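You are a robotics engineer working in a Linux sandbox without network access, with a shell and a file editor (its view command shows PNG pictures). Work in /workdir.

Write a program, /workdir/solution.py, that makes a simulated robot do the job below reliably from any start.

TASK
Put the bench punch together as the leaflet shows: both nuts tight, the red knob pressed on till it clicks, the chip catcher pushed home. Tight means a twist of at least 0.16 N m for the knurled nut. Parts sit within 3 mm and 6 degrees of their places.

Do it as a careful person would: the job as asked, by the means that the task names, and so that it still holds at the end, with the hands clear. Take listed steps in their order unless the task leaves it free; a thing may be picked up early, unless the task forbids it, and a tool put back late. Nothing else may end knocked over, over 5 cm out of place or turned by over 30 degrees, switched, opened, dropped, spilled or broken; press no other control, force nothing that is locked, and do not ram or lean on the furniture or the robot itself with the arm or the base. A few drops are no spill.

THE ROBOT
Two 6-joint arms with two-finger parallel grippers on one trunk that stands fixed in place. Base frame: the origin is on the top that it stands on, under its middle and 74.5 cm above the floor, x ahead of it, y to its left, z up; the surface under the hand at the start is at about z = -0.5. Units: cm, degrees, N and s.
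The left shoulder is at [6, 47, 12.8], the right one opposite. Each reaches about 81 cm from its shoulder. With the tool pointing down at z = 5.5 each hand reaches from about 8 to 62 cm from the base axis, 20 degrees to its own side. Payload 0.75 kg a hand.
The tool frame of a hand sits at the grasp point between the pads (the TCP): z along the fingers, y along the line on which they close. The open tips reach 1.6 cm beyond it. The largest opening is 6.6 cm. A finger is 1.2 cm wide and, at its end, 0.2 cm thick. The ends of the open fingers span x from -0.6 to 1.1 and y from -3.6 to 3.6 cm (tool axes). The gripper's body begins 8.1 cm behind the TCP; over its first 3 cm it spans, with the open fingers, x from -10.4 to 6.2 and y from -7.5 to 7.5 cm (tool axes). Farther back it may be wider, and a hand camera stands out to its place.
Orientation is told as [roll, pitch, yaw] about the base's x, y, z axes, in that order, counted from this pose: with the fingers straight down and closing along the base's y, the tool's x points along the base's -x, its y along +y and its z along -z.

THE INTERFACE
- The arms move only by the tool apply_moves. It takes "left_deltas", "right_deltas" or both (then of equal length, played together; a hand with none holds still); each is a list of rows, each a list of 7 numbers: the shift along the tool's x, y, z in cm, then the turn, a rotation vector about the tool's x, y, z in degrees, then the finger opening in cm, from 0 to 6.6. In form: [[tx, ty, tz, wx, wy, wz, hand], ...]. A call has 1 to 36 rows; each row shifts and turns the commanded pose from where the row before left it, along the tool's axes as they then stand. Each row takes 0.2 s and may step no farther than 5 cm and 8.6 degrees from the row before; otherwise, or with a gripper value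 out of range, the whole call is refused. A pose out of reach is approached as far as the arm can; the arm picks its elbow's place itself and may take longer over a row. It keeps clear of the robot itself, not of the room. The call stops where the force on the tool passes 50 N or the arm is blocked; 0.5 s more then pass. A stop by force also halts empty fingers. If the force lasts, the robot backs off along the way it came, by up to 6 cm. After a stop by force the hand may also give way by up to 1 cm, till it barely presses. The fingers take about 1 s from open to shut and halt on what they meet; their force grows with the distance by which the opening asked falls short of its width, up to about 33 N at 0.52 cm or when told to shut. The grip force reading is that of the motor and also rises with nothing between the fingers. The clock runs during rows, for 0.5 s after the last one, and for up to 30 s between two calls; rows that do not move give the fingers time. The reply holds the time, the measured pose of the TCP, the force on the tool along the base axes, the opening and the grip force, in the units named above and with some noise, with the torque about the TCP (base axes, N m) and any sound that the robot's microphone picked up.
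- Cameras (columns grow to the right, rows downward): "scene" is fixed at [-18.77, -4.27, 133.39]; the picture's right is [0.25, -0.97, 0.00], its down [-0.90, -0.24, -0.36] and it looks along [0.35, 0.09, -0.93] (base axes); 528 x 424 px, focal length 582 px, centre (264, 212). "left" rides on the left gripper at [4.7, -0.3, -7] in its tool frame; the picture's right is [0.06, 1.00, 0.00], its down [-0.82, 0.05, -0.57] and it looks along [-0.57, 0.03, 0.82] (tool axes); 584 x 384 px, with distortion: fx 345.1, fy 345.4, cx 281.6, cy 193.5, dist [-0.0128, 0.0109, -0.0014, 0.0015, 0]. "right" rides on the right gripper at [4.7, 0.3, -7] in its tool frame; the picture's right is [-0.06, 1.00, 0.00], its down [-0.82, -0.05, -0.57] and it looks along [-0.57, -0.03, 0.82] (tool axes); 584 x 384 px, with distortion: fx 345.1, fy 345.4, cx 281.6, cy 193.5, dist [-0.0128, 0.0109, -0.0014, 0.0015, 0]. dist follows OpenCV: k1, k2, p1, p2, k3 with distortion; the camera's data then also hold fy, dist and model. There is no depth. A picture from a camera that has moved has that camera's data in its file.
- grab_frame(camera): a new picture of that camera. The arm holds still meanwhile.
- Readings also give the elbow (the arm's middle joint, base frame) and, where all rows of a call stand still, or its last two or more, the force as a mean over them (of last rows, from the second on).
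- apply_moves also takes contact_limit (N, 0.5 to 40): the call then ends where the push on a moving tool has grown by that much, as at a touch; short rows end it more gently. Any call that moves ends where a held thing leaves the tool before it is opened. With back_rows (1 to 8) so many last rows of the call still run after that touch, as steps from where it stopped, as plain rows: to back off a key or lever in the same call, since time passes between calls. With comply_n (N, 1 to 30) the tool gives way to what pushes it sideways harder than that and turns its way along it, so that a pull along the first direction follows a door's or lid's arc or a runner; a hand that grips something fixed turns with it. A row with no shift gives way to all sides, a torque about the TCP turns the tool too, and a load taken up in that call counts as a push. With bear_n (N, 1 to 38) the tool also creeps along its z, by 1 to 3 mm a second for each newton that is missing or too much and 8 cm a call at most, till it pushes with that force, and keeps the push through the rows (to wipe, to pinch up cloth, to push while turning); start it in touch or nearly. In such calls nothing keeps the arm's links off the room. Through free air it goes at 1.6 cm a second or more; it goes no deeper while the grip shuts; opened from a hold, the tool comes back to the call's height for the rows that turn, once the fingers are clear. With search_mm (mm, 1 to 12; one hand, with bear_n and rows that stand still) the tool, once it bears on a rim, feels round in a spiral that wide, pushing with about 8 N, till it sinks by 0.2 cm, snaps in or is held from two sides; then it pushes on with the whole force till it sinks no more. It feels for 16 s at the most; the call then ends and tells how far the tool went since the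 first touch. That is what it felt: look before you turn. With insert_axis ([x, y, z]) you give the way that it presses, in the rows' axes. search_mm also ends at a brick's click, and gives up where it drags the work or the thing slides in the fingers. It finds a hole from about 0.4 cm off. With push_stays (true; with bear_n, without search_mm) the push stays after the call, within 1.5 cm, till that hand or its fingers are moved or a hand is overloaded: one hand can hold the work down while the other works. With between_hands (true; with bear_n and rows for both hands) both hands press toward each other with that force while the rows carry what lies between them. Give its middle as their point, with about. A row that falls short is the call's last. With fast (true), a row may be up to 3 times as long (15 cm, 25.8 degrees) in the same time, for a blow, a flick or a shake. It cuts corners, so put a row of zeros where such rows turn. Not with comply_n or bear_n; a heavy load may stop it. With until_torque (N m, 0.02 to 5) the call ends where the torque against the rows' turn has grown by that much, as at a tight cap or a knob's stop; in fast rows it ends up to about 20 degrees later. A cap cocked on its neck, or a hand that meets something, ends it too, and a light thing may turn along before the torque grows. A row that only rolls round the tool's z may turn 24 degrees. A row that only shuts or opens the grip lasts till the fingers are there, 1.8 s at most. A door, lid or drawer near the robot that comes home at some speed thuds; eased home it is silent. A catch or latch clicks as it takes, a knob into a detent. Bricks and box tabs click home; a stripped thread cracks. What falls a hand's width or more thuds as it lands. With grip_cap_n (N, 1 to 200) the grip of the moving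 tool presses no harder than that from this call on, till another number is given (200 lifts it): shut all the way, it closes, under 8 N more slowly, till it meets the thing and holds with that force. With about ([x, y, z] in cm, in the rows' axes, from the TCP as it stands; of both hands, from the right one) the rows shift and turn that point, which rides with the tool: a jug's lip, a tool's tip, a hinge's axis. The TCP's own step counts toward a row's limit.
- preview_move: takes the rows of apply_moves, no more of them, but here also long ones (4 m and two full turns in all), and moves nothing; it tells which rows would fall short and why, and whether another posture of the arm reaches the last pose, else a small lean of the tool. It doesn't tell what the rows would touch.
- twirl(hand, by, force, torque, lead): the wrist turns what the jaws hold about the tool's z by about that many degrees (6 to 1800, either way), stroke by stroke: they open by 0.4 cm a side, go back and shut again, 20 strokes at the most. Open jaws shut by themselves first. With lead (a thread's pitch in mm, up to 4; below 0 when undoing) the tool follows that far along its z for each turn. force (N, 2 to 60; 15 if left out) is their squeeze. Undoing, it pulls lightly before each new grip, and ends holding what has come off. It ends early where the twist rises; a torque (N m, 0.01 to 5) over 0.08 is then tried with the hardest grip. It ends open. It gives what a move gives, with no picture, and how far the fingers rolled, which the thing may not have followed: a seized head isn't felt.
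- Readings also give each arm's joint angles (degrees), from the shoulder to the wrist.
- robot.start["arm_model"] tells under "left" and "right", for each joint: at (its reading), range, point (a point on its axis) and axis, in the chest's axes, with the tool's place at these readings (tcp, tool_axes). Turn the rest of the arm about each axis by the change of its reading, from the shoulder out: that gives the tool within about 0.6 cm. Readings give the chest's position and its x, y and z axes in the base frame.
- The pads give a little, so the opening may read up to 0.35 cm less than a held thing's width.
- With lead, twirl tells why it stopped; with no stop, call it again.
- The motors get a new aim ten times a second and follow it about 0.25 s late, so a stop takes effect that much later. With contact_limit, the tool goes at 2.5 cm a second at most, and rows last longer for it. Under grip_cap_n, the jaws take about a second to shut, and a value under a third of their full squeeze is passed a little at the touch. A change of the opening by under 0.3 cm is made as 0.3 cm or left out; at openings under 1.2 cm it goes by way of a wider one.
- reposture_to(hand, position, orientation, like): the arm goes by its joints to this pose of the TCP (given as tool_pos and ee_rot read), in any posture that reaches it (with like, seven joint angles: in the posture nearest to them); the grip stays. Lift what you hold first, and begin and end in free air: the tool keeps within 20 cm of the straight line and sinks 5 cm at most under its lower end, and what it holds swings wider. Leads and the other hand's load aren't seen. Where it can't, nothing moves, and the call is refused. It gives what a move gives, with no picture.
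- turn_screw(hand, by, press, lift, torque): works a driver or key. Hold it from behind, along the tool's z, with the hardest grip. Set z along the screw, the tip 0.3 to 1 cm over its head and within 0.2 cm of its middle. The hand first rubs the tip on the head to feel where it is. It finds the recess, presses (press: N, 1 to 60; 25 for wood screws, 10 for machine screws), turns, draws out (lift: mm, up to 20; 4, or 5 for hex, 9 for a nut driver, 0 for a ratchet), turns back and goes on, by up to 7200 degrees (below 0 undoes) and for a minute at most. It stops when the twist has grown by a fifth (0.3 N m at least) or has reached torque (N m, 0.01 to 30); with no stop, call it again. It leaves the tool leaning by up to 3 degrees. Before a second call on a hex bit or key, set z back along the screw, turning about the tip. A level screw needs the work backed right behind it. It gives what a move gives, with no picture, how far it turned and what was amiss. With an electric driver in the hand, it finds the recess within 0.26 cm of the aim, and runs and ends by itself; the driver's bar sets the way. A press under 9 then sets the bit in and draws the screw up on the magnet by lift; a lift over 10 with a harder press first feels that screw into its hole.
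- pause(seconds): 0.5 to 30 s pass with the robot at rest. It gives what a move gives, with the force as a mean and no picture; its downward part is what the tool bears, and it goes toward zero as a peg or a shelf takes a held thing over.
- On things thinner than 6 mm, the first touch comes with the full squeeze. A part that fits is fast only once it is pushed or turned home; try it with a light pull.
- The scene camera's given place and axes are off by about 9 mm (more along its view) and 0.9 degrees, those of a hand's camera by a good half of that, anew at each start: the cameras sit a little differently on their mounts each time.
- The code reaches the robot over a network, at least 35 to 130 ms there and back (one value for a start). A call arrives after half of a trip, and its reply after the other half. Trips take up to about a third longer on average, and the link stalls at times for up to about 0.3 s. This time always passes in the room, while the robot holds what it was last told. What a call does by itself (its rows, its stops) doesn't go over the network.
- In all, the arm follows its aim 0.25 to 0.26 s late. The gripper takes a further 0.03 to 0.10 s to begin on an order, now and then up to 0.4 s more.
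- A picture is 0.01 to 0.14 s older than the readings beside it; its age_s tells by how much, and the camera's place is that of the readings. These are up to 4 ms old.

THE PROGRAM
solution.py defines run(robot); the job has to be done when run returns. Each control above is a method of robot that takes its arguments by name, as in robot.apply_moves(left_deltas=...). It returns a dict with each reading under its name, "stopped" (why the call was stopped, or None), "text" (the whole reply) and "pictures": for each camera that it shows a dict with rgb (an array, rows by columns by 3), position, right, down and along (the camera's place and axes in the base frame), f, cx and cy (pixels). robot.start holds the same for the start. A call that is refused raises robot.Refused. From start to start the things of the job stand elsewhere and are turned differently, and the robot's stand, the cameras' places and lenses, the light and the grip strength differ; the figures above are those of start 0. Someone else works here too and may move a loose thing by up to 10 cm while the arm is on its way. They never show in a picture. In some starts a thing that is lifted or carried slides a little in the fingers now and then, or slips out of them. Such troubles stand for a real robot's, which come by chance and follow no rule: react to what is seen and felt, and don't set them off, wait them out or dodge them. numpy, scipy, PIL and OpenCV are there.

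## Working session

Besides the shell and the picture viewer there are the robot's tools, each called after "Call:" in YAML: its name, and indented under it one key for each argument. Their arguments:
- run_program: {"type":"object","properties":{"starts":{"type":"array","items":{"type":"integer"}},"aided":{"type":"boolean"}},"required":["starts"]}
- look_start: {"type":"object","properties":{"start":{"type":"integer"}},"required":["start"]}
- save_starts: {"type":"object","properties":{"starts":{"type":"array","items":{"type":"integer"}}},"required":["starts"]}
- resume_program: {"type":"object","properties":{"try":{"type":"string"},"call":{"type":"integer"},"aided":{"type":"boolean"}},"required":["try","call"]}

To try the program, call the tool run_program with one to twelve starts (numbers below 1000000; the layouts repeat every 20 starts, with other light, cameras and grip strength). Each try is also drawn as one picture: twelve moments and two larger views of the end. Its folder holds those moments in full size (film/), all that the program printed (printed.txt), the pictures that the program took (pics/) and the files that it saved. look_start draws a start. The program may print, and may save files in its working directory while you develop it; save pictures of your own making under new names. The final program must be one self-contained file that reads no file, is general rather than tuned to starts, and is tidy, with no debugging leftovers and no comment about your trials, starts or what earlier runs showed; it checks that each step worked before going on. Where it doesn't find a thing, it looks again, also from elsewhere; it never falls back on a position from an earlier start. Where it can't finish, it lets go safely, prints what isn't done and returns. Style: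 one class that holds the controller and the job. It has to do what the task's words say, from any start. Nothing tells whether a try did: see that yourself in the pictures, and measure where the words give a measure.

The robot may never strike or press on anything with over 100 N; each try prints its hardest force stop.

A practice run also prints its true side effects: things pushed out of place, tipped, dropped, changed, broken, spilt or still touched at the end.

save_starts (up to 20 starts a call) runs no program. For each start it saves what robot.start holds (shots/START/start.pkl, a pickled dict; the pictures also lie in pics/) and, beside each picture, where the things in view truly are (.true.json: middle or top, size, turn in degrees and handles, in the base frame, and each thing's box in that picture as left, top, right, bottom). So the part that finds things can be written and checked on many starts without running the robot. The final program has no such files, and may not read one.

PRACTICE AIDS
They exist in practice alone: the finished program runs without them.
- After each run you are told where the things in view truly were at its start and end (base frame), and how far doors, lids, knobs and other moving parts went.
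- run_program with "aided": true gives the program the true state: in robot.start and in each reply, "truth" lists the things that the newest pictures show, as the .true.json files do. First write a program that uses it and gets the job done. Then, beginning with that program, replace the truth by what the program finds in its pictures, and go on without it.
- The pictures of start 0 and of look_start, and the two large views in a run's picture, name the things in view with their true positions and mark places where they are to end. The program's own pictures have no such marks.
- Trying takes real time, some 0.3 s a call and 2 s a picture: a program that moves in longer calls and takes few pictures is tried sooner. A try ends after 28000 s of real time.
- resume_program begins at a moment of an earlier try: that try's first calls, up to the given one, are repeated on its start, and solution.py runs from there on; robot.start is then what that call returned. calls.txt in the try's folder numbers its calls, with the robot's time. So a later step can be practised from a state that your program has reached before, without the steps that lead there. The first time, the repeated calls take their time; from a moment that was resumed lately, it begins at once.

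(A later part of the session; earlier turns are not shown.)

```bash
cd /workdir && cat src/f_move.py src/h_hand.py
```

```text
class PunchAssembler:
    """Drives both arms and puts the bench punch together."""

    def __init__(self, robot):
        self.robot, self.cause, self.home = robot, None, None
        self.troubles = (RuntimeError, LookupError, ValueError, robot.Refused)
        self.hands = [Record(name=name, chain=make_chain(robot.start, name), offsets=np.zeros(6), play=np.zeros(6),
                             sag=np.zeros(6), opening=OPEN, held=None, tried=[], bound_for=[]) for name in SIDES]
        self.things = [make_thing(kind) for kind in SHAPES if kind not in ROUND]
        self.base = self.all_of("base")[0]
        self.sightings, self.last_seen, self.heard = [], {}, ""
        self.table = -0.5
        self.take_readings(robot.start)
        for hand in self.hands:
            hand.aim = hand.read.copy()
            hand.told_mount = inv(camera_pose(robot.start["pictures"][hand.name])) @ forward(hand.chain, hand.read)
            hand.mount = hand.finger_mount = hand.told_mount

    def all_of(self, *kinds):
        return [thing for thing in self.things if thing.kind in kinds]

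    # ------------------------------------------------------------------------ talking to the robot

    def take_readings(self, reply):
        self.reply = reply
        self.heard += str(reply.get("heard", ""))
        for hand in self.hands:
            rotation = Rotation.from_euler("xyz", reply[hand.name + "_ee_rot"], degrees=True).as_matrix()
            joints = np.array(reply[hand.name + "_joint angles"])[hand.chain.used] * hand.chain.signs
            finer = inverse(hand.chain, frame(rotation, reply[hand.name + "_tool_pos"]) @ FINGERS_DOWN)
            hand.read = finer if finer is not None and np.abs(finer - joints).max() < 2 else joints
            hand.width = reply[hand.name + "_width"]

    def joints(self, hand):
        return hand.read + hand.offsets

    def tool(self, hand):
        return forward(hand.chain, self.joints(hand))

    def other(self, hand):
        return self.hands[self.hands[0] is hand]

    def rows_through(self, hand, aims):
        """Rows that lead through the aims, which are joint angles as the motors count them."""
        pose, rows = forward(hand.chain, hand.aim), []
        for aim in aims:
            goal = forward(hand.chain, aim)
            step = to_twist(inv(pose) @ goal)
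            widest = 23.5 if norm(step[:5]) < 1e-7 else 8.4
            for left in range(int(max(norm(step[:3]) / 4.8, norm(step[3:]) / widest)) + 1, 0, -1):
                following = blend(pose, goal, 1 / left)
                rows.append([*np.round(to_twist(inv(pose) @ following), 6).tolist(), float(hand.opening)])
                pose = following
            hand.play, hand.aim = np.clip(hand.play + aim - hand.aim, -FRICTION_LAG, FRICTION_LAG), np.array(aim)
        return rows

    def send(self, hand, aims, touching=False, brace=None, **options):
        """Take an arm through its aims, and the other one meanwhile to the aim brace; False if they were stopped.

        A joint lags its aim by its play within the friction, which follows from the aims, and by its sag under
        weight, which is learned from every move in free air. A stop takes the strain off both arms.
        """
        rows, partner = self.rows_through(hand, aims), self.other(hand)
        moves = {hand.name + "_deltas": rows}
        if brace is not None:
            moves[partner.name + "_deltas"] = self.rows_through(partner, [*np.linspace(partner.aim, brace, len(rows))[1:], brace])
        for first in range(0, len(rows), 36):
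            batch = {name: deltas[first:first + 36] for name, deltas in moves.items()}
            self.take_readings(self.robot.apply_moves(**batch, **options))
            if self.reply["stopped"] or "out of reach" in self.reply["text"]:
                for arm in self.hands if self.reply["stopped"] else [hand]:
                    arm.aim, arm.play = arm.read.copy(), np.clip(-arm.sag, -FRICTION_LAG, FRICTION_LAG)
                return False
        if not touching:
            hand.sag = hand.aim - hand.read - hand.play
        return True

    def set_opening(self, hand, opening):
        hand.opening = float(np.clip(opening, 0, OPEN))
        self.send(hand, [hand.aim] * 2)

    # ------------------------------------------------------------------------ reach and clearance

    def solve(self, hand, pose):
        """Joint angles for a pose of the tool, or None unless it lies comfortably within reach."""
        joints = inverse(hand.chain, pose)
        if joints is None or joints[2] < 30 or joints[4] < 12 or abs(joints[3]) > 110:
            return None
        read = joints - hand.offsets
        return joints if np.all((read > hand.chain.limits[:, 0] + 4) & (read < hand.chain.limits[:, 1] - 4)) else None

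    def arm_spheres(self, hand, joints, spheres):
        frames = link_frames(hand.chain, joints)
        links = [frames[a][:3, 3] + share * (frames[a + 1][:3, 3] - frames[a][:3, 3])
                 for a, share in ((2, 0.8), (2, 0.6), (2, 0.4), (2, 0.2), (2, 0))]
        return np.vstack([apply(frames[-1], spheres[:, :3]), links]), np.r_[spheres[:, 3], [4.0] * len(links)]

    def clearances(self, hand, path, opening, load=None, ignore=()):
        """For each set of joint angles, the room around each sphere of the arm and of a load (thing, grip)."""
        spheres = gripper_spheres(opening, inv(hand.mount)[:3, 3])
        if load:
            points = load[0].shape.points
            points = apply(load[1], points[::1 + len(points) // 90])
            spheres = np.vstack([spheres, np.c_[points, np.zeros(len(points))]])
        placed = [self.arm_spheres(hand, joints, spheres) for joints in path]
        centres, radii = np.vstack([centre for centre, _ in placed]), placed[0][1]
        room = np.minimum(centres[:, 2] - self.table, self.room_at(centres, ignore))
        partner = self.other(hand)
        for joints in [self.joints(partner), *partner.bound_for]:
            others, sizes = self.arm_spheres(partner, joints, gripper_spheres(partner.width, inv(partner.mount)[:3, 3]))
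            room = np.minimum(room, (cdist(centres, others) - sizes).min(1) - ARM_GAP)
        return room.reshape(len(path), -1) - radii

    def room_at(self, points, ignore=()):
        """Distance from points to the robot's stand and all things known to lie about."""
        room = distance_to(STAND, points)
        for thing in self.things:
            if thing.pose is not None and not any(thing is skipped for skipped in ignore):
                local = apply(inv(thing.pose), points)
                near = np.all((local > thing.shape.low - 8) & (local < thing.shape.high + 8), axis=1)
                if near.any():
                    room[near] = np.minimum(room[near], distance_to(thing.shape, local[near]))
        return room

    def fouls_stand(self, hand, joints, opening):
        """Whether the robot would stop short of a posture so as to keep clear of its own body."""
        centres, radii = self.arm_spheres(hand, joints, gripper_spheres(opening, inv(hand.mount)[:3, 3]))
        if (distance_to(STAND, centres) - radii).min() > 4:
            return False
        poses = [forward(hand.chain, aim) for aim in np.linspace(hand.aim, joints - hand.offsets + [0, 0, 0.7, 0, -0.7, 0], 6)]
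        rows = [[*to_twist(inv(a) @ b).tolist(), float(min(opening, OPEN))] for a, b in zip(poses, poses[1:])]
        return " %d (row" % len(rows) in self.robot.preview_move(**{hand.name + "_deltas": rows})["text"]

    def load_of(self, hand):
        return (hand.held, hand.grip) if hand.held else None

    # ------------------------------------------------------------------------ moving

    def raised(self, hand, joints, height):
        """Joint angles with the tool at least so high above the table, drawn in where the reach needs it."""
        pose = forward(hand.chain, joints)
        rise = self.table + height - pose[2, 3]
        if rise <= 0:
            return joints
        inward = unit((hand.chain.shoulder - pose[:3, 3]) * [1, 1, 0])
        for pull in (0, 0.15, 0.3, 0.5):
            higher = self.solve(hand, shift(rise * (EZ + pull * inward)) @ pose)
            if higher is not None and np.abs(higher - joints).max() < 90:
                return higher
        return joints - np.eye(6)[1] * rise / max(norm(pose[:3, 3] - hand.chain.shoulder), 30) / DEG

    def drawn_back(self, hand, joints, distance):
        """Joint angles with the tool drawn back along its fingers, where the reach allows it."""
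        behind = self.solve(hand, forward(hand.chain, joints) @ shift(0, 0, -distance))
        return behind if behind is not None and np.abs(behind - joints).max() < 45 else joints

    def leg(self, hand, a, b, pace):
        """Joint angles from a to b in rows of at most about pace cm, easing in and out."""
        ends = [forward(hand.chain, joints)[:3, 3] for joints in (a, (a + b) / 2, b)]
        length = max(norm(np.diff(ends, axis=0), axis=1).sum(), 0.4 * np.abs(b - a).max())
        shares = np.linspace(0, 1, int(1.3 * length / pace + np.sqrt(length / pace)) + 2)[1:]
        return [a + (b - a) * (share - 0.8 * np.sin(2 * np.pi * share) / (2 * np.pi)) for share in shares]

    def route(self, hand, goal):
        """Corner points of the lowest way to the goal that keeps clear of everything, or None."""
        start, best = self.joints(hand), (-np.inf, None)
        for back, detour, height in sorted(itertools.product((0, 7), range(5), (0, 7, 11, 15, 19, 23, 28)),
                                           key=lambda way: (way[1] > 1, way[0], way[2])):
            first, last = self.drawn_back(hand, start, back), self.drawn_back(hand, goal, back)
            a, b = self.raised(hand, first, height), self.raised(hand, last, height)
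            folded = self.raised(hand, (a + b) / 2 + [0, -18, 26, 0, -8, 0], height)
            midway = (a, folded, np.r_[a[:5], b[5]], np.r_[b[:5], a[5]], np.r_[folded[:5], b[5]])[detour]
            corners = [start, first, a, midway, b, last, goal]
            path = [start] + [joints for a, b in zip(corners, corners[1:]) for joints in self.leg(hand, a, b, 2.0)]
            room = self.clearances(hand, path, hand.width, self.load_of(hand)).min(1)
            gone = np.r_[0, np.cumsum(np.abs(np.diff(path, axis=0)).max(1))]
            wanted = np.minimum(TRAVEL_GAP, np.minimum(room[0] + 0.04 * gone, room[-1] + 0.04 * (gone[-1] - gone)) - 0.1)
            spare = (room - wanted).min()
            if spare >= 0:
                return corners
            if np.all(room > np.minimum(wanted - 0.3, 0.9)):
                best = max(best, (spare, corners), key=lambda option: option[0])
        return best[1]

    def travel(self, hand, goal):
        corners = self.route(hand, goal)
        if corners is None:
            raise RuntimeError("no clear way for the %s arm" % hand.name)
        path = [joints for a, b in zip(corners, corners[1:]) if np.abs(b - a).max() > 1e-6
                for joints in self.leg(hand, a, b, 2.8 if hand.held else 3.8)]
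        if path and not self.follow(hand, path):
            raise RuntimeError("the %s arm was stopped on its way" % hand.name)

    def park(self, hand):
        goal = np.array([12 * SIDES[hand.name], -22, 105, 0, 90, 0.0])
        if np.abs(self.joints(hand) - goal)[:3].max() > 5:
            goal[5] = np.clip(self.joints(hand)[5], -90, 90)
            self.travel(hand, goal)

    def strain(self, hand, force):
        """How far the soft joints must be aimed beyond where they are for the fingertips to push by a force (N)."""
        wrench = np.r_[force, np.cross(self.tool(hand)[:3, :3] @ PADS, force)] / 100
        return wrench @ jacobian(hand.chain, self.joints(hand)) / STIFFNESS

    def follow(self, hand, path, force=(0, 0, 0), **options):
        """Take the joints through true angles, allowing for their sag and friction and for a force to push with."""
        aims, play, last, strain = [], hand.play, self.joints(hand), self.strain(hand, force)
        for joints in path:
            way = np.clip((joints - last) / 0.12, -1, 1)
            play = play + way ** 2 * (np.sign(way) * FRICTION_LAG - play)
            last = np.where(np.abs(way) == 1, joints, last)
            aims.append(joints - hand.offsets + hand.sag + play + strain)
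        return self.send(hand, aims + aims[-1:], **options)

    def reach(self, hand, pose):
        joints = inverse(hand.chain, pose)
        if joints is None:
            raise RuntimeError("out of the %s arm's reach" % hand.name)
        return joints

    def glide(self, hand, pose, pace=1.0, **options):
        """Move the tool straight from where it truly is to a pose, by pace cm a row."""
        here = self.tool(hand)
        count = int(norm(to_twist(inv(here) @ pose) * np.repeat([1, 0.1], 3)) / pace) + 1
        return self.follow(hand, [self.reach(hand, blend(here, pose, (row + 1) / count)) for row in range(count)], **options)

    def sneak(self, hand, pose, away):
        """Come to a pose exactly: from a little way off, with every joint turning one way only, in ever shorter steps."""
        goal, sag = self.reach(hand, pose), hand.sag
        way = goal - self.reach(hand, shift(away) @ pose)
        way = np.where(way < 0, -1, 1) * np.maximum(np.abs(way), RUN_UP)
        self.follow(hand, np.linspace(self.joints(hand), goal - 1.3 * way, 4)[1:])
        for stage, share in enumerate((0.75, 0.3, 0, 0)):
            start = self.joints(hand)
            rest = goal - share * way - start
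            if stage == 3 and (self.tool(hand) - pose)[:3, 3] @ unit(away) < 0.13:
                break
            ahead = rest * way <= 0
            lag = np.where(ahead, hand.play, np.sign(way) * FRICTION_LAG) + hand.sag - hand.offsets
            aims = list(np.linspace(start, start + rest * ~ahead, 6)[1:] + lag)
            self.send(hand, aims + aims[-1:], touching=stage == 3)
            if (self.tool(hand) - forward(hand.chain, goal - share * way))[:3, 3] @ unit(away) > 0.6 + share:
                hand.sag = sag
                self.glide(hand, shift(away) @ self.tool(hand))
                raise RuntimeError("the %s hand met something" % hand.name)
        log("    sneak", stage, apply(self.tool(hand) - pose, PADS), (self.joints(hand) - goal) * np.sign(way))  #dbg

    def roll(self, hand, angle, pace, **options):
        """Turn the wrist alone to an angle, by pace degrees a row."""
        rows = int(abs(angle - hand.aim[5]) / pace) + 1
        return self.send(hand, np.linspace(hand.aim, np.r_[hand.aim[:5], angle], rows + 1)[1:], True, **options)

    def aim_beyond(self, hand, joints, force):
        """The aim at which the fingertips push by a force (N, base axes) once the joints are at the given angles."""
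        lag = joints - self.joints(hand) + self.strain(hand, force)
        return hand.read + hand.sag + lag + np.clip(lag, -FRICTION_LAG, FRICTION_LAG)

    def lean(self, hand, aim, **options):
        return self.send(hand, [*np.linspace(hand.aim, aim, 6)[1:], aim], touching=True, **options)

    def bear(self, hand, force):
        """Stay in place and push by a force; False if the fingertips found nothing firm."""
        before = self.tool(hand)
        self.lean(hand, self.aim_beyond(hand, self.joints(hand), force))
        log("  bear", force, np.array(self.reply[hand.name + "_wrist_force"]), (self.tool(hand) - before)[:3, 3])  #dbg
        return norm((self.tool(hand) - before)[:3, 3]) < 1

    # ------------------------------------------------------------------------ planning grips

    def grips_for(self, part):
        """The ways in which either hand can hold a part, with what it costs to move it and to fit it so.

        A nut is best held along its axis. The catcher is best held leaning back, which leaves room for the other hand,
        and with the camera facing the slot.
        """
        pitches = {*span(140 if part.kind in ROUND else 40, 10), *span(7.5 * (part.kind == "nut"), 2.5)}
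        for hand, (point, width, spins), pitch in itertools.product(self.hands, HOLDS[part.kind], sorted(pitches)):
            twirls = part.kind == "nut" and abs(pitch) <= 10
            spheres = gripper_spheres(width + LEEWAY, inv(hand.mount)[:3, 3])
            usual = point == HOLDS[part.kind][0][0]
            handling = REGRIP / 2 + 0.6 * (not usual) + norm(hand.chain.shoulder - part.pose[:3, 3]) / 200
            fitting = twirls * (pitch / 2) ** 2 if usual and (twirls or part.kind != "nut") else np.inf
            for spin in spins:
                pose = shift(PADS * [not twirls, 1, 1]) @ turn(EY, 180 + pitch) @ turn(EZ, spin) @ inv(shift(point))
                if (distance_to(part.shape, apply(inv(pose), spheres[:, :3])) - spheres[:, 3]).min() > 0.2:
                    crowding = (part.kind == "catcher") * ((0.5 - pose[2, 1]) ** 2 * 25 + 1.5 * (pose[0, 1] > 0))
                    yield Record(hand=hand, pose=pose, width=width, handling=handling, fitting=fitting + crowding)

    def posture_cost(self, hand, tool):
        joints = self.solve(hand, tool) if tool[2, 2] < -0.58 else None
        if joints is None:
            return np.inf
        return (0.1 + (angle_between(tool[:3, 2], -EZ) / 40) ** 2 + 3 * tool[2, 1] ** 2 + 0.3 * (joints[5] / 170) ** 2
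                + sum(np.abs(joints - old).max() < 12 for old in hand.tried))

    def hold_cost(self, part, grip, tool, away):
        """How cramped it is to hold a part with the tool at a pose and to shift it by away; infinite if impossible."""
        hand = grip.hand
        path = [self.solve(hand, pose) for pose in (tool, tool @ shift(0, 0, -1.5), tool @ shift(0, 0, -3),
                                                    shift(away / 2) @ tool, shift(away) @ tool)]
        if any(joints is None for joints in path):
            return np.inf
        room = self.clearances(hand, path[:1], grip.width, ignore=[part])[0]
        if room.min() > 0:
            room = np.minimum(room, self.clearances(hand, path, grip.width + LEEWAY, ignore=[part]).min(0))
        wanted = 0.4 + 0.07 * (1.5 - gripper_spheres(grip.width, inv(hand.mount)[:3, 3])[:, 2])
        margin = min((room[:len(wanted)] / wanted).min(), room[len(wanted):].min() / 2, 1)
        stretch = max(0, 55 - min(joints[2] for joints in path)) / 20
        if margin < 0 or self.fouls_stand(hand, path[0], grip.width + LEEWAY):
            return np.inf
        return 4 * (1 - margin) ** 2 + stretch ** 2 + 20 * max(0, stretch - 1)

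    def handiest(self, part, options, away):
        """Of some ways (grip, tool pose) to hold a part, the one with the easiest posture and the most room."""
        best = (np.inf, None)
        for cost, grip, tool in sorted(((grip.fitting + self.posture_cost(grip.hand, tool), grip, tool)
                                        for grip, tool in options), key=lambda option: option[0]):
            if cost < best[0]:
                best = min(best, (cost + self.hold_cost(part, grip, tool, away), (grip, tool)), key=lambda option: option[0])
        if best[1] is None:
            raise RuntimeError("there is no room for the hand at the %s" % part.kind)
        return best[1]

    def best_turned(self, hand, poses, away):
        """Of some poses for the held part, turned in any way that leaves it looking the same, the handiest."""
        grip = Record(hand=hand, width=hand.girth, fitting=0)
        tools = [tool for pose in poses for tool in pose @ SYMMETRIES[hand.held.kind] @ inv(hand.grip)]
        return self.handiest(hand.held, [(grip, tool) for tool in tools], away)[1] @ hand.grip

    def free_places(self, part):
        """Poses on bare spots of the table where a part can be set down, to be taken anew or by the other hand."""
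        grid = lattice(np.arange(9, 44, 2), span(34, 2), [self.table])
        attitudes = [turn(EZ, yaw) @ turn(EY, 90 * (part.kind in ROUND)) for yaw in range(0, 360, 30)]
        for attitude in attitudes + [np.eye(4)] * (part.kind != "pin"):
            rest = resting(part.shape, attitude)
            points = apply(rest, part.shape.points)
            points = points[np.unique(np.round(points[:, :2] / 1.2), axis=0, return_index=True)[1]]
            room = self.room_at((grid[:, None] + points).reshape(-1, 3), [part]).reshape(len(grid), -1).min(1)
            for y in (-22, -6, 6, 22):
                worth = np.minimum(room, 5) - 0.3 * norm(grid[:, :2] - [15, y], axis=1) - 100 * (room < 1.6)
                yield shift(grid[worth.argmax()]) @ rest

    def way_out(self, step):
        """From the deepest place to which a part has to be led back to where it is first offered up."""
        return self.base.pose[:3, :3] @ (step.entry * [1, 1.1, 1] - step.short) + 1.8 * EZ

    def plan(self, part, step):
        """The first move of the easiest series that takes a part to its step's place or, with no step, to a bare spot.

        Poses of the part and grips are the nodes of a graph. Its links are first priced by posture alone, and are
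        checked for room only when they lie on the best way.
        """
        grips, links = list(self.grips_for(part)), {}
        poses = [part.pose, *self.free_places(part)] + ([self.base.pose @ shift(step.short) @ step.seat] if step else [])
        for (i, pose), (j, grip) in itertools.product(enumerate(poses), enumerate(grips, len(poses))):
            final = bool(step) and pose is poses[-1]
            extra, away = (grip.fitting, self.way_out(step)) if final else (grip.handling, LIFT)
            options = [Record(cost=extra + self.posture_cost(grip.hand, tool), tool=tool, grip=grip, away=away, final=final,
                              checked=False) for tool in pose @ SYMMETRIES[part.kind] @ inv(grip.pose) if tool[2, 2] < -0.58]
            if options:
                links[i, j] = sorted(options, key=lambda option: option.cost)
        costs = np.full((len(poses) + len(grips),) * 2, np.inf)
        for link, options in links.items():
            costs[link] = options[0].cost
        while True:
            totals, before = dijkstra(costs, directed=False, indices=0, return_predecessors=True)
            nodes = [len(poses) - 1 if step else 1 + totals[1:len(poses)].argmin()]
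            if np.isinf(totals[nodes[0]]):
                return None
            while nodes[0]:
                nodes.insert(0, before[nodes[0]])
            way = [(min(pair), max(pair)) for pair in zip(nodes, nodes[1:])]
            link = next((link for link in way[-1:] + way if not links[link][0].checked), None)
            if link is None:
                take, put = links[way[0]][0], links[way[1]][0]
                log("plan", part.kind, totals[nodes[-1]] - REGRIP / 2, *["%s%d:%.1f" % (links[l][0].grip.hand.name[0], angle_between(links[l][0].tool[:3, 2], -EZ), links[l][0].cost) for l in way], put.tool[:2, 3])  #dbg
                return Record(cost=totals[nodes[-1]], grip=take.grip, tool=take.tool, goal=put.tool @ put.grip.pose, final=put.final)
            option = links[link][0]
            option.cost, option.checked = option.cost + self.hold_cost(part, option.grip, option.tool, option.away), True
            links[link].sort(key=lambda option: option.cost)
            costs[link] = links[link][0].cost

    # ------------------------------------------------------------------------ handling

    def grasp(self, part, grip, tool):
        hand = grip.hand
        hand.tried.append(self.reach(hand, tool))
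        hand.girth, hand.opening = grip.width, grip.width + LEEWAY
        self.park(self.other(hand))
        self.travel(hand, self.reach(hand, tool @ shift(0, 0, -3)))
        found = self.fit(part, [self.look(hand)], part.pose, [0.2, 0.2, 0.02, 0.2, 0.2, 0.1 if part.kind in ROUND else 1],
                         (10, 6, 4, 2, 2), tool @ shift(PADS))
        log("  before grip", found.share, found.count, to_twist(inv(tool) @ found.pose @ inv(part.pose) @ tool))  #dbg
        if found.share < 0.3:
            raise RuntimeError("the %s is no longer where it was seen" % part.kind)
        tool = found.pose @ inv(part.pose) @ tool
        self.sneak(hand, tool, -1.5 * tool[:3, 2])
        self.set_opening(hand, 0)
        log("  gripped", part.kind, hand.width, hand.girth)  #dbg
        hand.held, hand.grip, part.pose = part, inv(self.tool(hand)) @ tool @ grip.pose, None
        if not self.has_hold(hand):
            self.let_go(hand)
            raise RuntimeError("the fingers missed the %s" % part.kind)
        return hand

    def pick(self, part, move):
        hand = self.grasp(part, move.grip, move.tool)
        self.glide(hand, shift(LIFT) @ self.tool(hand), 0.4)
        self.check_grip(hand, self.look(hand))

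    def has_hold(self, hand):
        return -0.5 < hand.width - hand.girth < 0.2

    def check_grip(self, hand, view):
        """See how the part sits between the fingers."""
        part, tool = hand.held, inv(self.camera(view)) @ hand.mount
        if not self.has_hold(hand):
            raise RuntimeError("the %s has slipped" % part.kind)
        poses = [tool @ about(PADS, turn(EY, pitch)) @ hand.grip for pitch in span(24, 4)]
        offsets = lattice(span(0.8, 0.08), span(0.16, 0.08), span(0.9, 0.1)) @ tool[:3, :3].T
        guesses = [tool @ hand.grip] + [pose for _, pose in self.match(part.shape, [view], poses, offsets, 3, 150)[:2]]
        stayed, *slid = [self.fit(part, [view], guess, [0.2, 0.1, 0.1, 1.5, 5, 1], (10, 6, 4, 2, 2), tool @ shift(PADS))
                         for guess in guesses]
        trust = 0.2 if part.kind in ("spring", "catcher") else 0.07
        found = max(slid + [stayed], key=lambda fit: fit.share * (fit.count > 0.7 * stayed.count) + trust * (fit is stayed))
        log("  in hand", part.kind, found.share, found.count, found is stayed, to_twist(inv(tool @ shift(PADS)) @ found.pose @ inv(hand.grip) @ shift(PADS)))  #dbg
        if found.share > 0.3:
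            hand.grip = inv(tool) @ found.pose

    def let_go(self, hand):
        part, hand.held, hand.bound_for = hand.held, None, []
        part.pose = self.tool(hand) @ hand.grip
        self.set_opening(hand, hand.girth + LEEWAY)
        self.glide(hand, self.tool(hand) @ shift(0, 0, -3), 0.5)

    def carry(self, hand, pose):
        self.travel(hand, self.reach(hand, pose @ inv(hand.grip)))

    def put_down(self, hand, pose):
        self.carry(hand, shift(0, 0, 2.5) @ pose)
        self.check_grip(hand, self.look(hand))
        self.glide(hand, shift(0, 0, 0.6) @ pose @ inv(hand.grip), 0.4)
        self.glide(hand, shift(0, 0, -0.15) @ pose @ inv(hand.grip), 0.1, touching=True)
        self.let_go(hand)

    def set_aside(self, part):
        move = self.inspect(part) and self.plan(part, None)
        if move:
            self.pick(part, move)
            self.put_down(move.grip.hand, move.goal)
            self.inspect(part)
        return bool(move)

    def fetch(self, step):
        """Get a part into a hand that can fit it, setting it down and taking it anew if need be."""
        part = None
        for _ in range(10):
            if part is None:
                self.search(step.kind)
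                part = min(self.lying(step.kind), key=lambda loose: (
                    norm(middle_of(loose) - self.base.pose[:3, 3]) / 10 - loose.pose[2, 2] + 5 * (loose.merit <= SURE)))
            if not self.inspect(part):
                part = None
                continue
            move = self.plan(part, step)
            if move is None:
                neighbours = [other for other in self.lying(*ROUND, *FLAT) if other is not part]
                neighbours.sort(key=lambda other: distance_to(other.shape, apply(inv(other.pose), [middle_of(part)]))[0])
                if not any(self.set_aside(other) for other in neighbours[:2]):
                    break
                continue
            self.pick(part, move)
            if move.final:
                return move.grip.hand
            self.put_down(move.grip.hand, move.goal)
        raise RuntimeError("no way was found to hold the %s" % step.kind)
```

```bash
cd /workdir && cat src/i_job.py
```

```text
    # ------------------------------------------------------------------------ fitting parts

    def gauge(self, hand, seat):
        """Look at the held part and the base together; returns the part's place as this arm finds it here."""
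        view = self.look(hand)
        self.check_grip(hand, view)
        view.load = self.load_of(hand)
        return self.track_base([view]) @ seat

    def gaps(self, hand, place):
        """Where the spots that have to fit are, seen from where they belong."""
        spots = mating_spots(hand.held.kind)
        return apply(inv(place) @ self.tool(hand) @ hand.grip, spots) - spots

    def height(self, hand, place):
        return self.gaps(hand, place)[:, 2].max()

    def lower(self, hand, place, height, pace=0.08):
        """Take the held part straight down to a height over its place, or until something stops it."""
        drop = self.gaps(hand, place)[:, 2].mean() - height
        self.glide(hand, shift(-drop * place[:3, 2]) @ self.tool(hand), pace, touching=True)
        log("  down", height, self.gaps(hand, place))  #dbg

    def mate(self, hand, seat, entry):
        """Offer the held part up to its hole or post, a little differently each time, until it sinks in."""
        kind = hand.held.kind
        depth, hover = {"nut": (0.2, 1.8), "pin": (0.5, 3.6)}.get(kind, (0.4, 1.8))
        self.carry(hand, self.base.pose @ seat @ shift(0, 0, entry + hover))
        place = self.gauge(hand, seat)
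        if kind == "pin":
            self.sneak(hand, place @ shift(0, 0, entry + 2.4) @ inv(hand.grip), 0.6 * EZ)
            self.lower(hand, place, entry + 1.2)
        for attempt in range(12):
            aside = turn(EZ, 137 * attempt)[:3, 0] * 0.03 * np.sqrt(attempt)
            self.sneak(hand, place @ shift(aside + (entry + 0.4) * EZ) @ inv(hand.grip), (0.6 if kind == "pin" else 1.0) * EZ)
            log("  hover", attempt, self.gaps(hand, place) - entry * EZ)  #dbg
            self.lower(hand, place, entry - 0.8)
            if entry - depth - 0.1 < self.height(hand, place) < entry:
                self.lower(hand, place, entry - 1.2, 0.2)
            place = self.gauge(hand, seat)
            log("  seen", self.gaps(hand, place) - entry * EZ, dbg.truth(self, kind))  #dbg
            if self.height(hand, place) < entry - depth:
                return place
            self.glide(hand, shift(0, 0, 0.9) @ self.tool(hand), 0.3)
        raise RuntimeError("the %s would not go in" % kind)

    def slide_down(self, hand, seat, place):
        """Take a part that has entered down to its place; where it binds, ease it back and set it level."""
        for attempt in range(16):
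            height = self.height(hand, place)
            if height < 0.3:
                return
            self.glide(hand, place @ shift(0, 0, max(height - 1.2, -0.35)) @ inv(hand.grip), 0.2, touching=True)
            log("  slide", self.gaps(hand, place))  #dbg
            if self.height(hand, place) > max(0.3, height - 0.4):
                place = self.gauge(hand, seat)
                log("  bound", self.gaps(hand, place), to_twist(inv(place) @ self.tool(hand) @ hand.grip), dbg.truth(self, hand.held.kind))  #dbg
                if self.height(hand, place) > 0.3:
                    rock = turn(turn(EZ, 137 * attempt)[:3, 0] * [1, hand.held.kind in ROUND, 0], 1.5)
                    self.glide(hand, place @ shift(0, 0, self.height(hand, place) + 0.3) @ rock @ inv(hand.grip), 0.1, touching=True)
                    place = self.gauge(hand, seat)
        raise RuntimeError("the %s sticks" % hand.held.kind)

    def set_spring(self, hand, seat, entry):
        self.carry(hand, self.base.pose @ shift(0, 0, entry + 1.8) @ seat)
        place = self.gauge(hand, seat)
        for _ in range(3):
            self.sneak(hand, shift(0, 0, entry + 0.35) @ place @ inv(hand.grip), EZ)
            if norm(self.gaps(hand, place)[0, :2]) < 0.07:
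                break
        self.glide(hand, shift(0, 0, -0.25) @ place @ inv(hand.grip), 0.08, touching=True)
        log("  down", self.gaps(hand, place)[0])  #dbg

    def tighten(self, hand, twist):
        """Turn on by small steps; True once the nut stands the given twist."""
        self.bear(hand, -8 * EZ)
        for _ in range(9):
            self.roll(hand, hand.aim[5] + 0.8, 1)
            log("  twist", -self.tool(hand)[:3, 2] @ self.reply[hand.name + "_moment"], hand.aim[5], hand.read[5])  #dbg
            if -self.tool(hand)[:3, 2] @ self.reply[hand.name + "_moment"] > twist + WRIST_FRICTION:
                return True
        return False

    def screw_down(self, hand, place):
        """Turn the nut down stroke by stroke until it stands well over the twist asked for, as far as the pads allow."""
        nut, twist = self.tool(hand) @ hand.grip, 2.2 * TIGHT
        for _ in range(15):
            self.bear(hand, -5 * EZ)
            stuck = not self.roll(hand, 160, 9, until_torque=0.12)
            tight = stuck and self.tighten(hand, twist)
            self.bear(hand, 0 * EZ)
            hand.grip = inv(self.tool(hand)) @ nut
            self.check_grip(hand, self.look(hand))
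            log("  stroke", self.gaps(hand, place), dbg.truth(self, "nut"))  #dbg
            if tight and self.height(hand, place) < 0.45:
                return
            nut, twist = self.tool(hand) @ hand.grip, max(twist - 0.3 * TIGHT * stuck, 1.3 * TIGHT)
            self.set_opening(hand, hand.girth + 1.6)
            self.roll(hand, -168, 23)
            upright = swing(self.tool(hand)[:3, 2], -EZ) @ self.tool(hand)
            error = apply(upright, PADS * [0.1, 1, 1]) - apply(nut, 0.9 * EZ)
            log("  back", error, self.tool(hand)[:3, 2] @ self.reply[hand.name + "_moment"])  #dbg
            if norm(error * [1, 1, 0.5]) > 0.15:
                self.sneak(hand, shift(-error) @ upright, 0.6 * EZ)
            self.set_opening(hand, 0)
            hand.grip = inv(self.tool(hand)) @ nut
            if not self.has_hold(hand):
                break
        raise RuntimeError("the nut did not come tight")

    def draw_near(self):
        """Shift and turn the base a little, by its fence, if no arm reaches over a post with its fingers straight down."""
        def spare(pose):
            wrists = apply(pose, mating_spots("bar") + (POST_Z + 3.8 + self.hands[0].chain.hand) * EZ)
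            return np.max([hand.chain.upper + hand.chain.fore - norm(wrists - hand.chain.shoulder, axis=1)
                           for hand in self.hands], axis=0).min()

        def cost(pose):
            moved = inv(self.home) @ pose
            return (norm(moved[:2, 3]) / 4) ** 3 + abs(heading(moved[:, 0]) / 26) ** 3 + max(0, 3.2 - spare(pose)) ** 2 / 8

        base, feet = self.base, self.base.shape.points[::6]
        for _ in range(3):
            if spare(base.pose) > 1.8:
                return
            goals = sorted((base.pose @ shift(x, y, 0) @ turn(EZ, yaw)
                            for x, y, yaw in lattice(span(3, 0.5), span(3, 0.5), span(20, 2))), key=cost)
            goal = min(goals[:150], key=lambda pose: cost(pose) - min(self.room_at(apply(pose, feet), [base]).min(), 0.7))
            grips = [(grip, base.pose @ inv(grip.pose)) for grip in self.grips_for(base)]
            hand = self.grasp(base, *self.handiest(base, grips, (goal - base.pose)[:3, 3]))
            log("draw", spare(goal), to_twist(inv(self.home) @ goal), hand.name)  #dbg
            for _ in range(2):
                rest = (goal - self.tool(hand) @ hand.grip)[:3, 3] * [1, 1, 0]
                self.glide(hand, goal @ inv(hand.grip), 0.12, touching=True, force=2 * rest / max(norm(rest), 1))
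            self.bear(hand, 0 * EZ)
            self.let_go(hand)
            self.track_base(self.survey(hand, [base.pose[:2, 3]]), 4)
            log("drawn", spare(base.pose), to_twist(inv(self.home) @ base.pose))  #dbg

    def touch(self, thing, hand, points):
        """Set the shut fingertips down on one of some points of a thing, as near its middle as is handy."""
        options = [(Record(hand=hand, width=0, fitting=(point[0] / 5.5) ** 2),
                    shift(spot + 0.6 * EZ) @ self.stance(hand, spot, *angles) @ shift(-TIPS))
                   for point, spot in zip(points, apply(thing.pose, points))
                   for angles in itertools.product(range(0, 36, 7), span(24, 12), span(150, 30))]
        _, tool = self.handiest(None, options, 0.5 * EZ)
        hand.tried.append(self.reach(hand, tool))
        self.set_opening(hand, 0)
        self.travel(hand, self.reach(hand, tool @ shift(0, 0, -3)))
        self.sneak(hand, tool, -tool[:3, 2])
        self.glide(hand, shift(0, 0, -1) @ tool, 0.15, touching=True)
        return hand

    def lift_off(self, hand):
        self.bear(hand, 0 * EZ)
        self.glide(hand, shift(0, 0, 0.6) @ self.tool(hand) @ shift(0, 0, -3), 0.3)

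    def press_knob(self, knob):
        """Press on the knob, harder and harder, until it clicks."""
        hand = self.nearer_hand(middle_of(knob))
        self.park(self.other(hand))
        self.touch(knob, hand, [knob.shape.high[2] * EZ])
        for force in (10, 18, 24, 28, 32, 36, 40):
            if self.clicked() or not self.bear(hand, -force * EZ):
                break
        self.lift_off(hand)
        if not self.clicked():
            raise RuntimeError("the knob did not click")

    def clicked(self):
        return "snap" in self.heard or "click" in self.heard

    def drive(self, hand, pose, way, most):
        """Take the held part one way to a pose in short steps; where it sticks, push ever harder, up to most N.

        The other hand bears on the base and pushes against it. Near the pose the push grows only once more, and it
        ends where the base gives way.
        """
        tool, helper = pose @ inv(hand.grip), self.other(hand)
        force, braced, short = 0, self.tool(helper), (tool - self.tool(hand))[:3, 3] @ way
        while short > 0.3 and force <= most and norm(apply(self.tool(helper) - braced, TIPS)) < 1:
            joints = self.reach(hand, shift(-max(short - 0.9, 0) * way) @ tool)
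            self.lean(hand, self.aim_beyond(hand, joints, force * way),
                      brace=self.aim_beyond(helper, self.joints(helper), -HOLD_DOWN * EZ - min(2 + force, 20) * way))
            before, short = short, (tool - self.tool(hand))[:3, 3] @ way
            log("  drive", force, short, (self.tool(hand) - tool)[:3, 3] + short * way, np.array(self.reply[hand.name + "_wrist_force"]), apply(self.tool(helper) - braced, TIPS) @ self.base.pose[:3, :3], np.array(self.reply[helper.name + "_wrist_force"]))  #dbg
            if short < 1.2:
                most = min(most, force + 3)
            force += 3 * (short > before - 0.3)
        if force:
            self.lean(hand, self.aim_beyond(hand, self.joints(hand), 0 * way),
                      brace=self.aim_beyond(helper, self.joints(helper), -0.7 * HOLD_DOWN * EZ))

    def slide_in(self, hand, seat, step, entered):
        """Push the catcher into its tight slot as far as this grip allows, while the other hand holds the base down.

        It comes with its far end dipped, so that this end keeps to the slot's floor.
        """
        dipped = shift(step.entry) @ about(hand.held.shape.high[1] * EY, turn(EX, -5))
        if not entered:
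            self.carry(hand, self.base.pose @ seat @ shift(0, -0.8, 1.5) @ dipped)
        place, grip = self.gauge(hand, seat), Record(hand=hand, width=hand.girth)
        way = place[:3, 1]
        short = next((share for share in (0, 0.5)
                      if self.hold_cost(None, grip, place @ shift(share * step.short) @ inv(hand.grip), -way) < 2.5), 1)
        goal = place @ shift(short * step.short if short else 0.7 * EY)
        hand.bound_for = [self.reach(hand, goal @ inv(hand.grip))]
        helper = self.touch(self.base, self.other(hand), [(x, 3.85, DECK_Z) for x in span(10.5, 3.5)])
        log("  helper", short, apply(inv(self.base.pose) @ self.tool(helper), TIPS))  #dbg
        for attempt in range(4 if self.bear(helper, -0.5 * HOLD_DOWN * EZ) else 0):
            if attempt or not entered:
                self.sneak(hand, place @ shift(0, -0.5, 0.7) @ dipped @ inv(hand.grip), 0.7 * EZ)
                for ahead, up in ((0.9, 0.6), (1.1, 0.5), (1.2, -0.4 - 0.1 * attempt)):
                    self.glide(hand, place @ shift(0, ahead, up) @ dipped @ inv(hand.grip), 0.15, touching=True)
                self.drive(hand, place @ shift(0, 2.4, -0.6) @ dipped, way, 3)
            if self.gaps(hand, place)[0, 1] > step.entry[1] + 0.8:
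                self.drive(hand, goal, way, 27)
            log("  slid", to_twist(inv(place) @ self.tool(hand) @ hand.grip), self.look(hand) and dbg.truth(self, "catcher"))  #dbg
            if self.gaps(hand, place)[0, 1] > step.entry[1] + 2.6:
                return self.lift_off(helper)
            self.drive(hand, place @ shift(step.entry - 0.8 * EY), -way, 21)
            if self.has_entered("catcher", self.tool(hand) @ hand.grip, step):
                break
            self.glide(hand, shift(0, 0, 2) @ self.tool(hand), 0.3, touching=True)
            place = self.gauge(hand, seat)
        self.lift_off(helper)
        raise RuntimeError("the catcher would not go in")

    # ------------------------------------------------------------------------ the job

    def has_entered(self, kind, pose, step):
        """Whether a part at a pose is caught on the posts or in the slot that lead to a step's place."""
        local, way = inv(self.base.pose @ step.seat) @ pose, unit(step.entry)
        depth = norm(step.entry) - (apply(local, mating_spots(kind)) @ way).max()
        return (kind == step.kind and local[2, 2] > 0.97 and depth > CAUGHT_AT.get(kind, np.inf)
                and norm(np.cross(local[:3, 3], way)) < (0.7 if kind in ROUND else 2.0))

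    def confirm(self, part, step):
        """Look whether a part that was let go sits at its place; if not, note where it is on the way there."""
        hand, views = self.nearer_hand(middle_of(part)), []
        for _ in range(3):
            views += self.close_view(hand, part, views)
            if len(views) > 1:
                place = self.track_base(views, 3) @ step.seat
                found = self.trace(part, place, step.entry, views)
                off = norm(apply(found.pose - place, part.shape.middle))
                log("confirm", part.kind, found.share, found.merit, off, to_twist(inv(place) @ found.pose), dbg.truth(self, part.kind))  #dbg
                if found.share > 0.45 and off < 0.3 and angle_between(found.pose[:3, 2], place[:3, 2]) < 6:
                    part.pose = self.base.pose @ step.seat
                    return True
        if len(views) > 1 and found.merit > 4:
            part.pose, part.step = found.pose, None
        else:
            self.lose(part, middle_of(part))
        return False

    def trace(self, part, place, entry, views):
        """The best fit of a part at its place or anywhere along the way there."""
        offsets = np.outer(np.linspace(-0.2, 1.1, 60), entry)[:, None] + lattice(span(0.3, 0.15), span(0.3, 0.15))
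        poses = [place @ turn(EX, roll) @ turn(EY, pitch) for roll in span(6, 6) for pitch in span(4, 4)]
        guesses = [pose for _, pose in self.match(part.shape, views, poses, offsets.reshape(-1, 3) @ place[:3, :3].T, 3)[:4]]
        seated, *others = [self.fit(part, views, pose, [0.2] * 3 + [5, 5, 2 if part.kind in FLAT else 0.01])
                           for pose in [place] + guesses]
        log("  trace", *["%.0f:%.1f" % (fit.merit, norm(apply(fit.pose - place, part.shape.middle))) for fit in [seated] + others])  #dbg
        return max([seated] + others, key=lambda fit: 1.25 * fit.merit + 2 if fit is seated else fit.merit)

    def insert(self, step, entered):
        """Bring a part to a step's place and let it go there; one that has already entered is taken as it sits."""
        if entered:
            options = [(grip, tool) for grip in self.grips_for(entered)
                       for tool in entered.pose @ SYMMETRIES[step.kind] @ inv(grip.pose)]
            hand = self.grasp(entered, *self.handiest(entered, options, (self.base.pose @ step.seat - entered.pose)[:3, 3]))
            pose = min(self.base.pose @ step.seat @ SYMMETRIES[step.kind], key=lambda pose: norm(pose - self.tool(hand) @ hand.grip))
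        else:
            hand = self.fetch(step)
            pose = self.best_turned(hand, [self.base.pose @ step.seat @ shift(step.short)], self.way_out(step)) @ shift(-step.short)
            self.heard = ""
        part, seat, entry = hand.held, inv(self.base.pose) @ pose, norm(step.entry)
        if step.kind == "spring":
            self.set_spring(hand, seat, entry)
        elif step.kind == "catcher":
            self.slide_in(hand, seat, step, entered)
        else:
            place = self.gauge(hand, seat) if entered else self.mate(hand, seat, entry)
            if step.kind == "nut":
                self.screw_down(hand, place)
            else:
                self.slide_down(hand, seat, place)
        self.let_go(hand)
        return part

    def do_step(self, number):
        step = STEPS[number]
        part = next((part for part in self.lying(step.kind) if self.has_entered(part.kind, part.pose, step)), None)
        if step.kind in ("bush", "guide") and not part:
            self.draw_near()
        if not part or step.kind != "knob":
            part = self.insert(step, part)
        if step.kind == "knob":
            self.press_knob(part)
        if not self.confirm(part, step):
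            raise RuntimeError("the %s does not sit right" % step.kind)
        part.step = number
        for hand in self.hands:
            hand.tried = []
        log("DONE", number, step.kind)  #dbg

    def free_hands(self, step):
        """Get both hands empty and clear: a part that has entered stays, any other is laid on the table."""
        for hand in self.hands:
            part = hand.held
            if part and hand.width < hand.girth / 3:
                hand.held = None
                self.lose(part, self.tool(hand)[:3, 3])
            elif part and (part is self.base or self.has_entered(part.kind, self.tool(hand) @ hand.grip, step)):
                self.let_go(hand)
            if self.clearances(hand, [self.joints(hand)], hand.width, self.load_of(hand)).min() < 1:
                self.glide(hand, shift(LIFT) @ self.tool(hand), 0.4)
            if hand.held:
                self.put_down(hand, self.best_turned(hand, self.free_places(part), LIFT))

    def take_stock(self, step):
        """After a mishap, make sure of the base, of a part that may have fallen into place, and of bare springs."""
        self.track_base(self.survey(self.nearer_hand(self.base.pose[:3, 3]), [self.base.pose[:2, 3]]), 12)
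        place = self.base.pose @ step.seat
        if step.kind in self.last_seen and norm((self.last_seen[step.kind] - place[:3, 3])[:2]) < 3 + norm(step.entry[:2]):
            part = make_thing(step.kind, merit=2 * SURE) if step.kind in ROUND else self.all_of(step.kind)[0]
            self.forget(part)
            self.things.append(part)
            part.pose = place @ shift(step.entry)
            self.confirm(part, step)
        for spring in self.all_of("spring"):
            if spring.step is not None and spring.step + len(PAIR) in self.open_steps():
                self.confirm(spring, STEPS[spring.step])

    def open_steps(self):
        return [number for number in range(len(STEPS)) if all(thing.step != number for thing in self.things)]

    def work(self):
        """Take the leaflet's steps in order; a step that goes wrong is begun anew, a few times."""
        failures, mishap = [0] * len(STEPS), None
        while self.open_steps() and max(failures) < TRIES:
            try:
                if mishap:
                    self.free_hands(mishap)
                    self.take_stock(mishap)
                    mishap = None
                self.do_step(self.open_steps()[0])
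            except self.troubles as trouble:
                log("TROUBLE", self.open_steps()[0], trouble if type(trouble) is RuntimeError else dbg.trace())  #dbg
                mishap, self.cause = STEPS[self.open_steps()[0]], trouble
                failures[self.open_steps()[0]] += 1

    def wind_up(self):
        """Leave both hands empty and clear of the work."""
        for _ in range(TRIES):
            try:
                if self.open_steps():
                    self.free_hands(STEPS[self.open_steps()[0]])
                for hand in self.hands:
                    self.park(hand)
                return
            except self.troubles as trouble:
                log("WIND UP", dbg.trace())  #dbg
                self.cause = self.cause or trouble

    def assemble(self):
        try:
            self.learn_bench()
            self.home = self.base.pose
            self.work()
        except self.troubles as trouble:
            log("GAVE UP", dbg.trace())  #dbg
            self.cause = trouble
        self.wind_up()
        if self.open_steps():
            print("Stopped, as %s. Not fitted: %s." % (self.cause, ", ".join(STEPS[number].kind for number in self.open_steps())))
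        else:
            print("The bench punch is together.")


def run(robot):
    PunchAssembler(robot).assemble()
```

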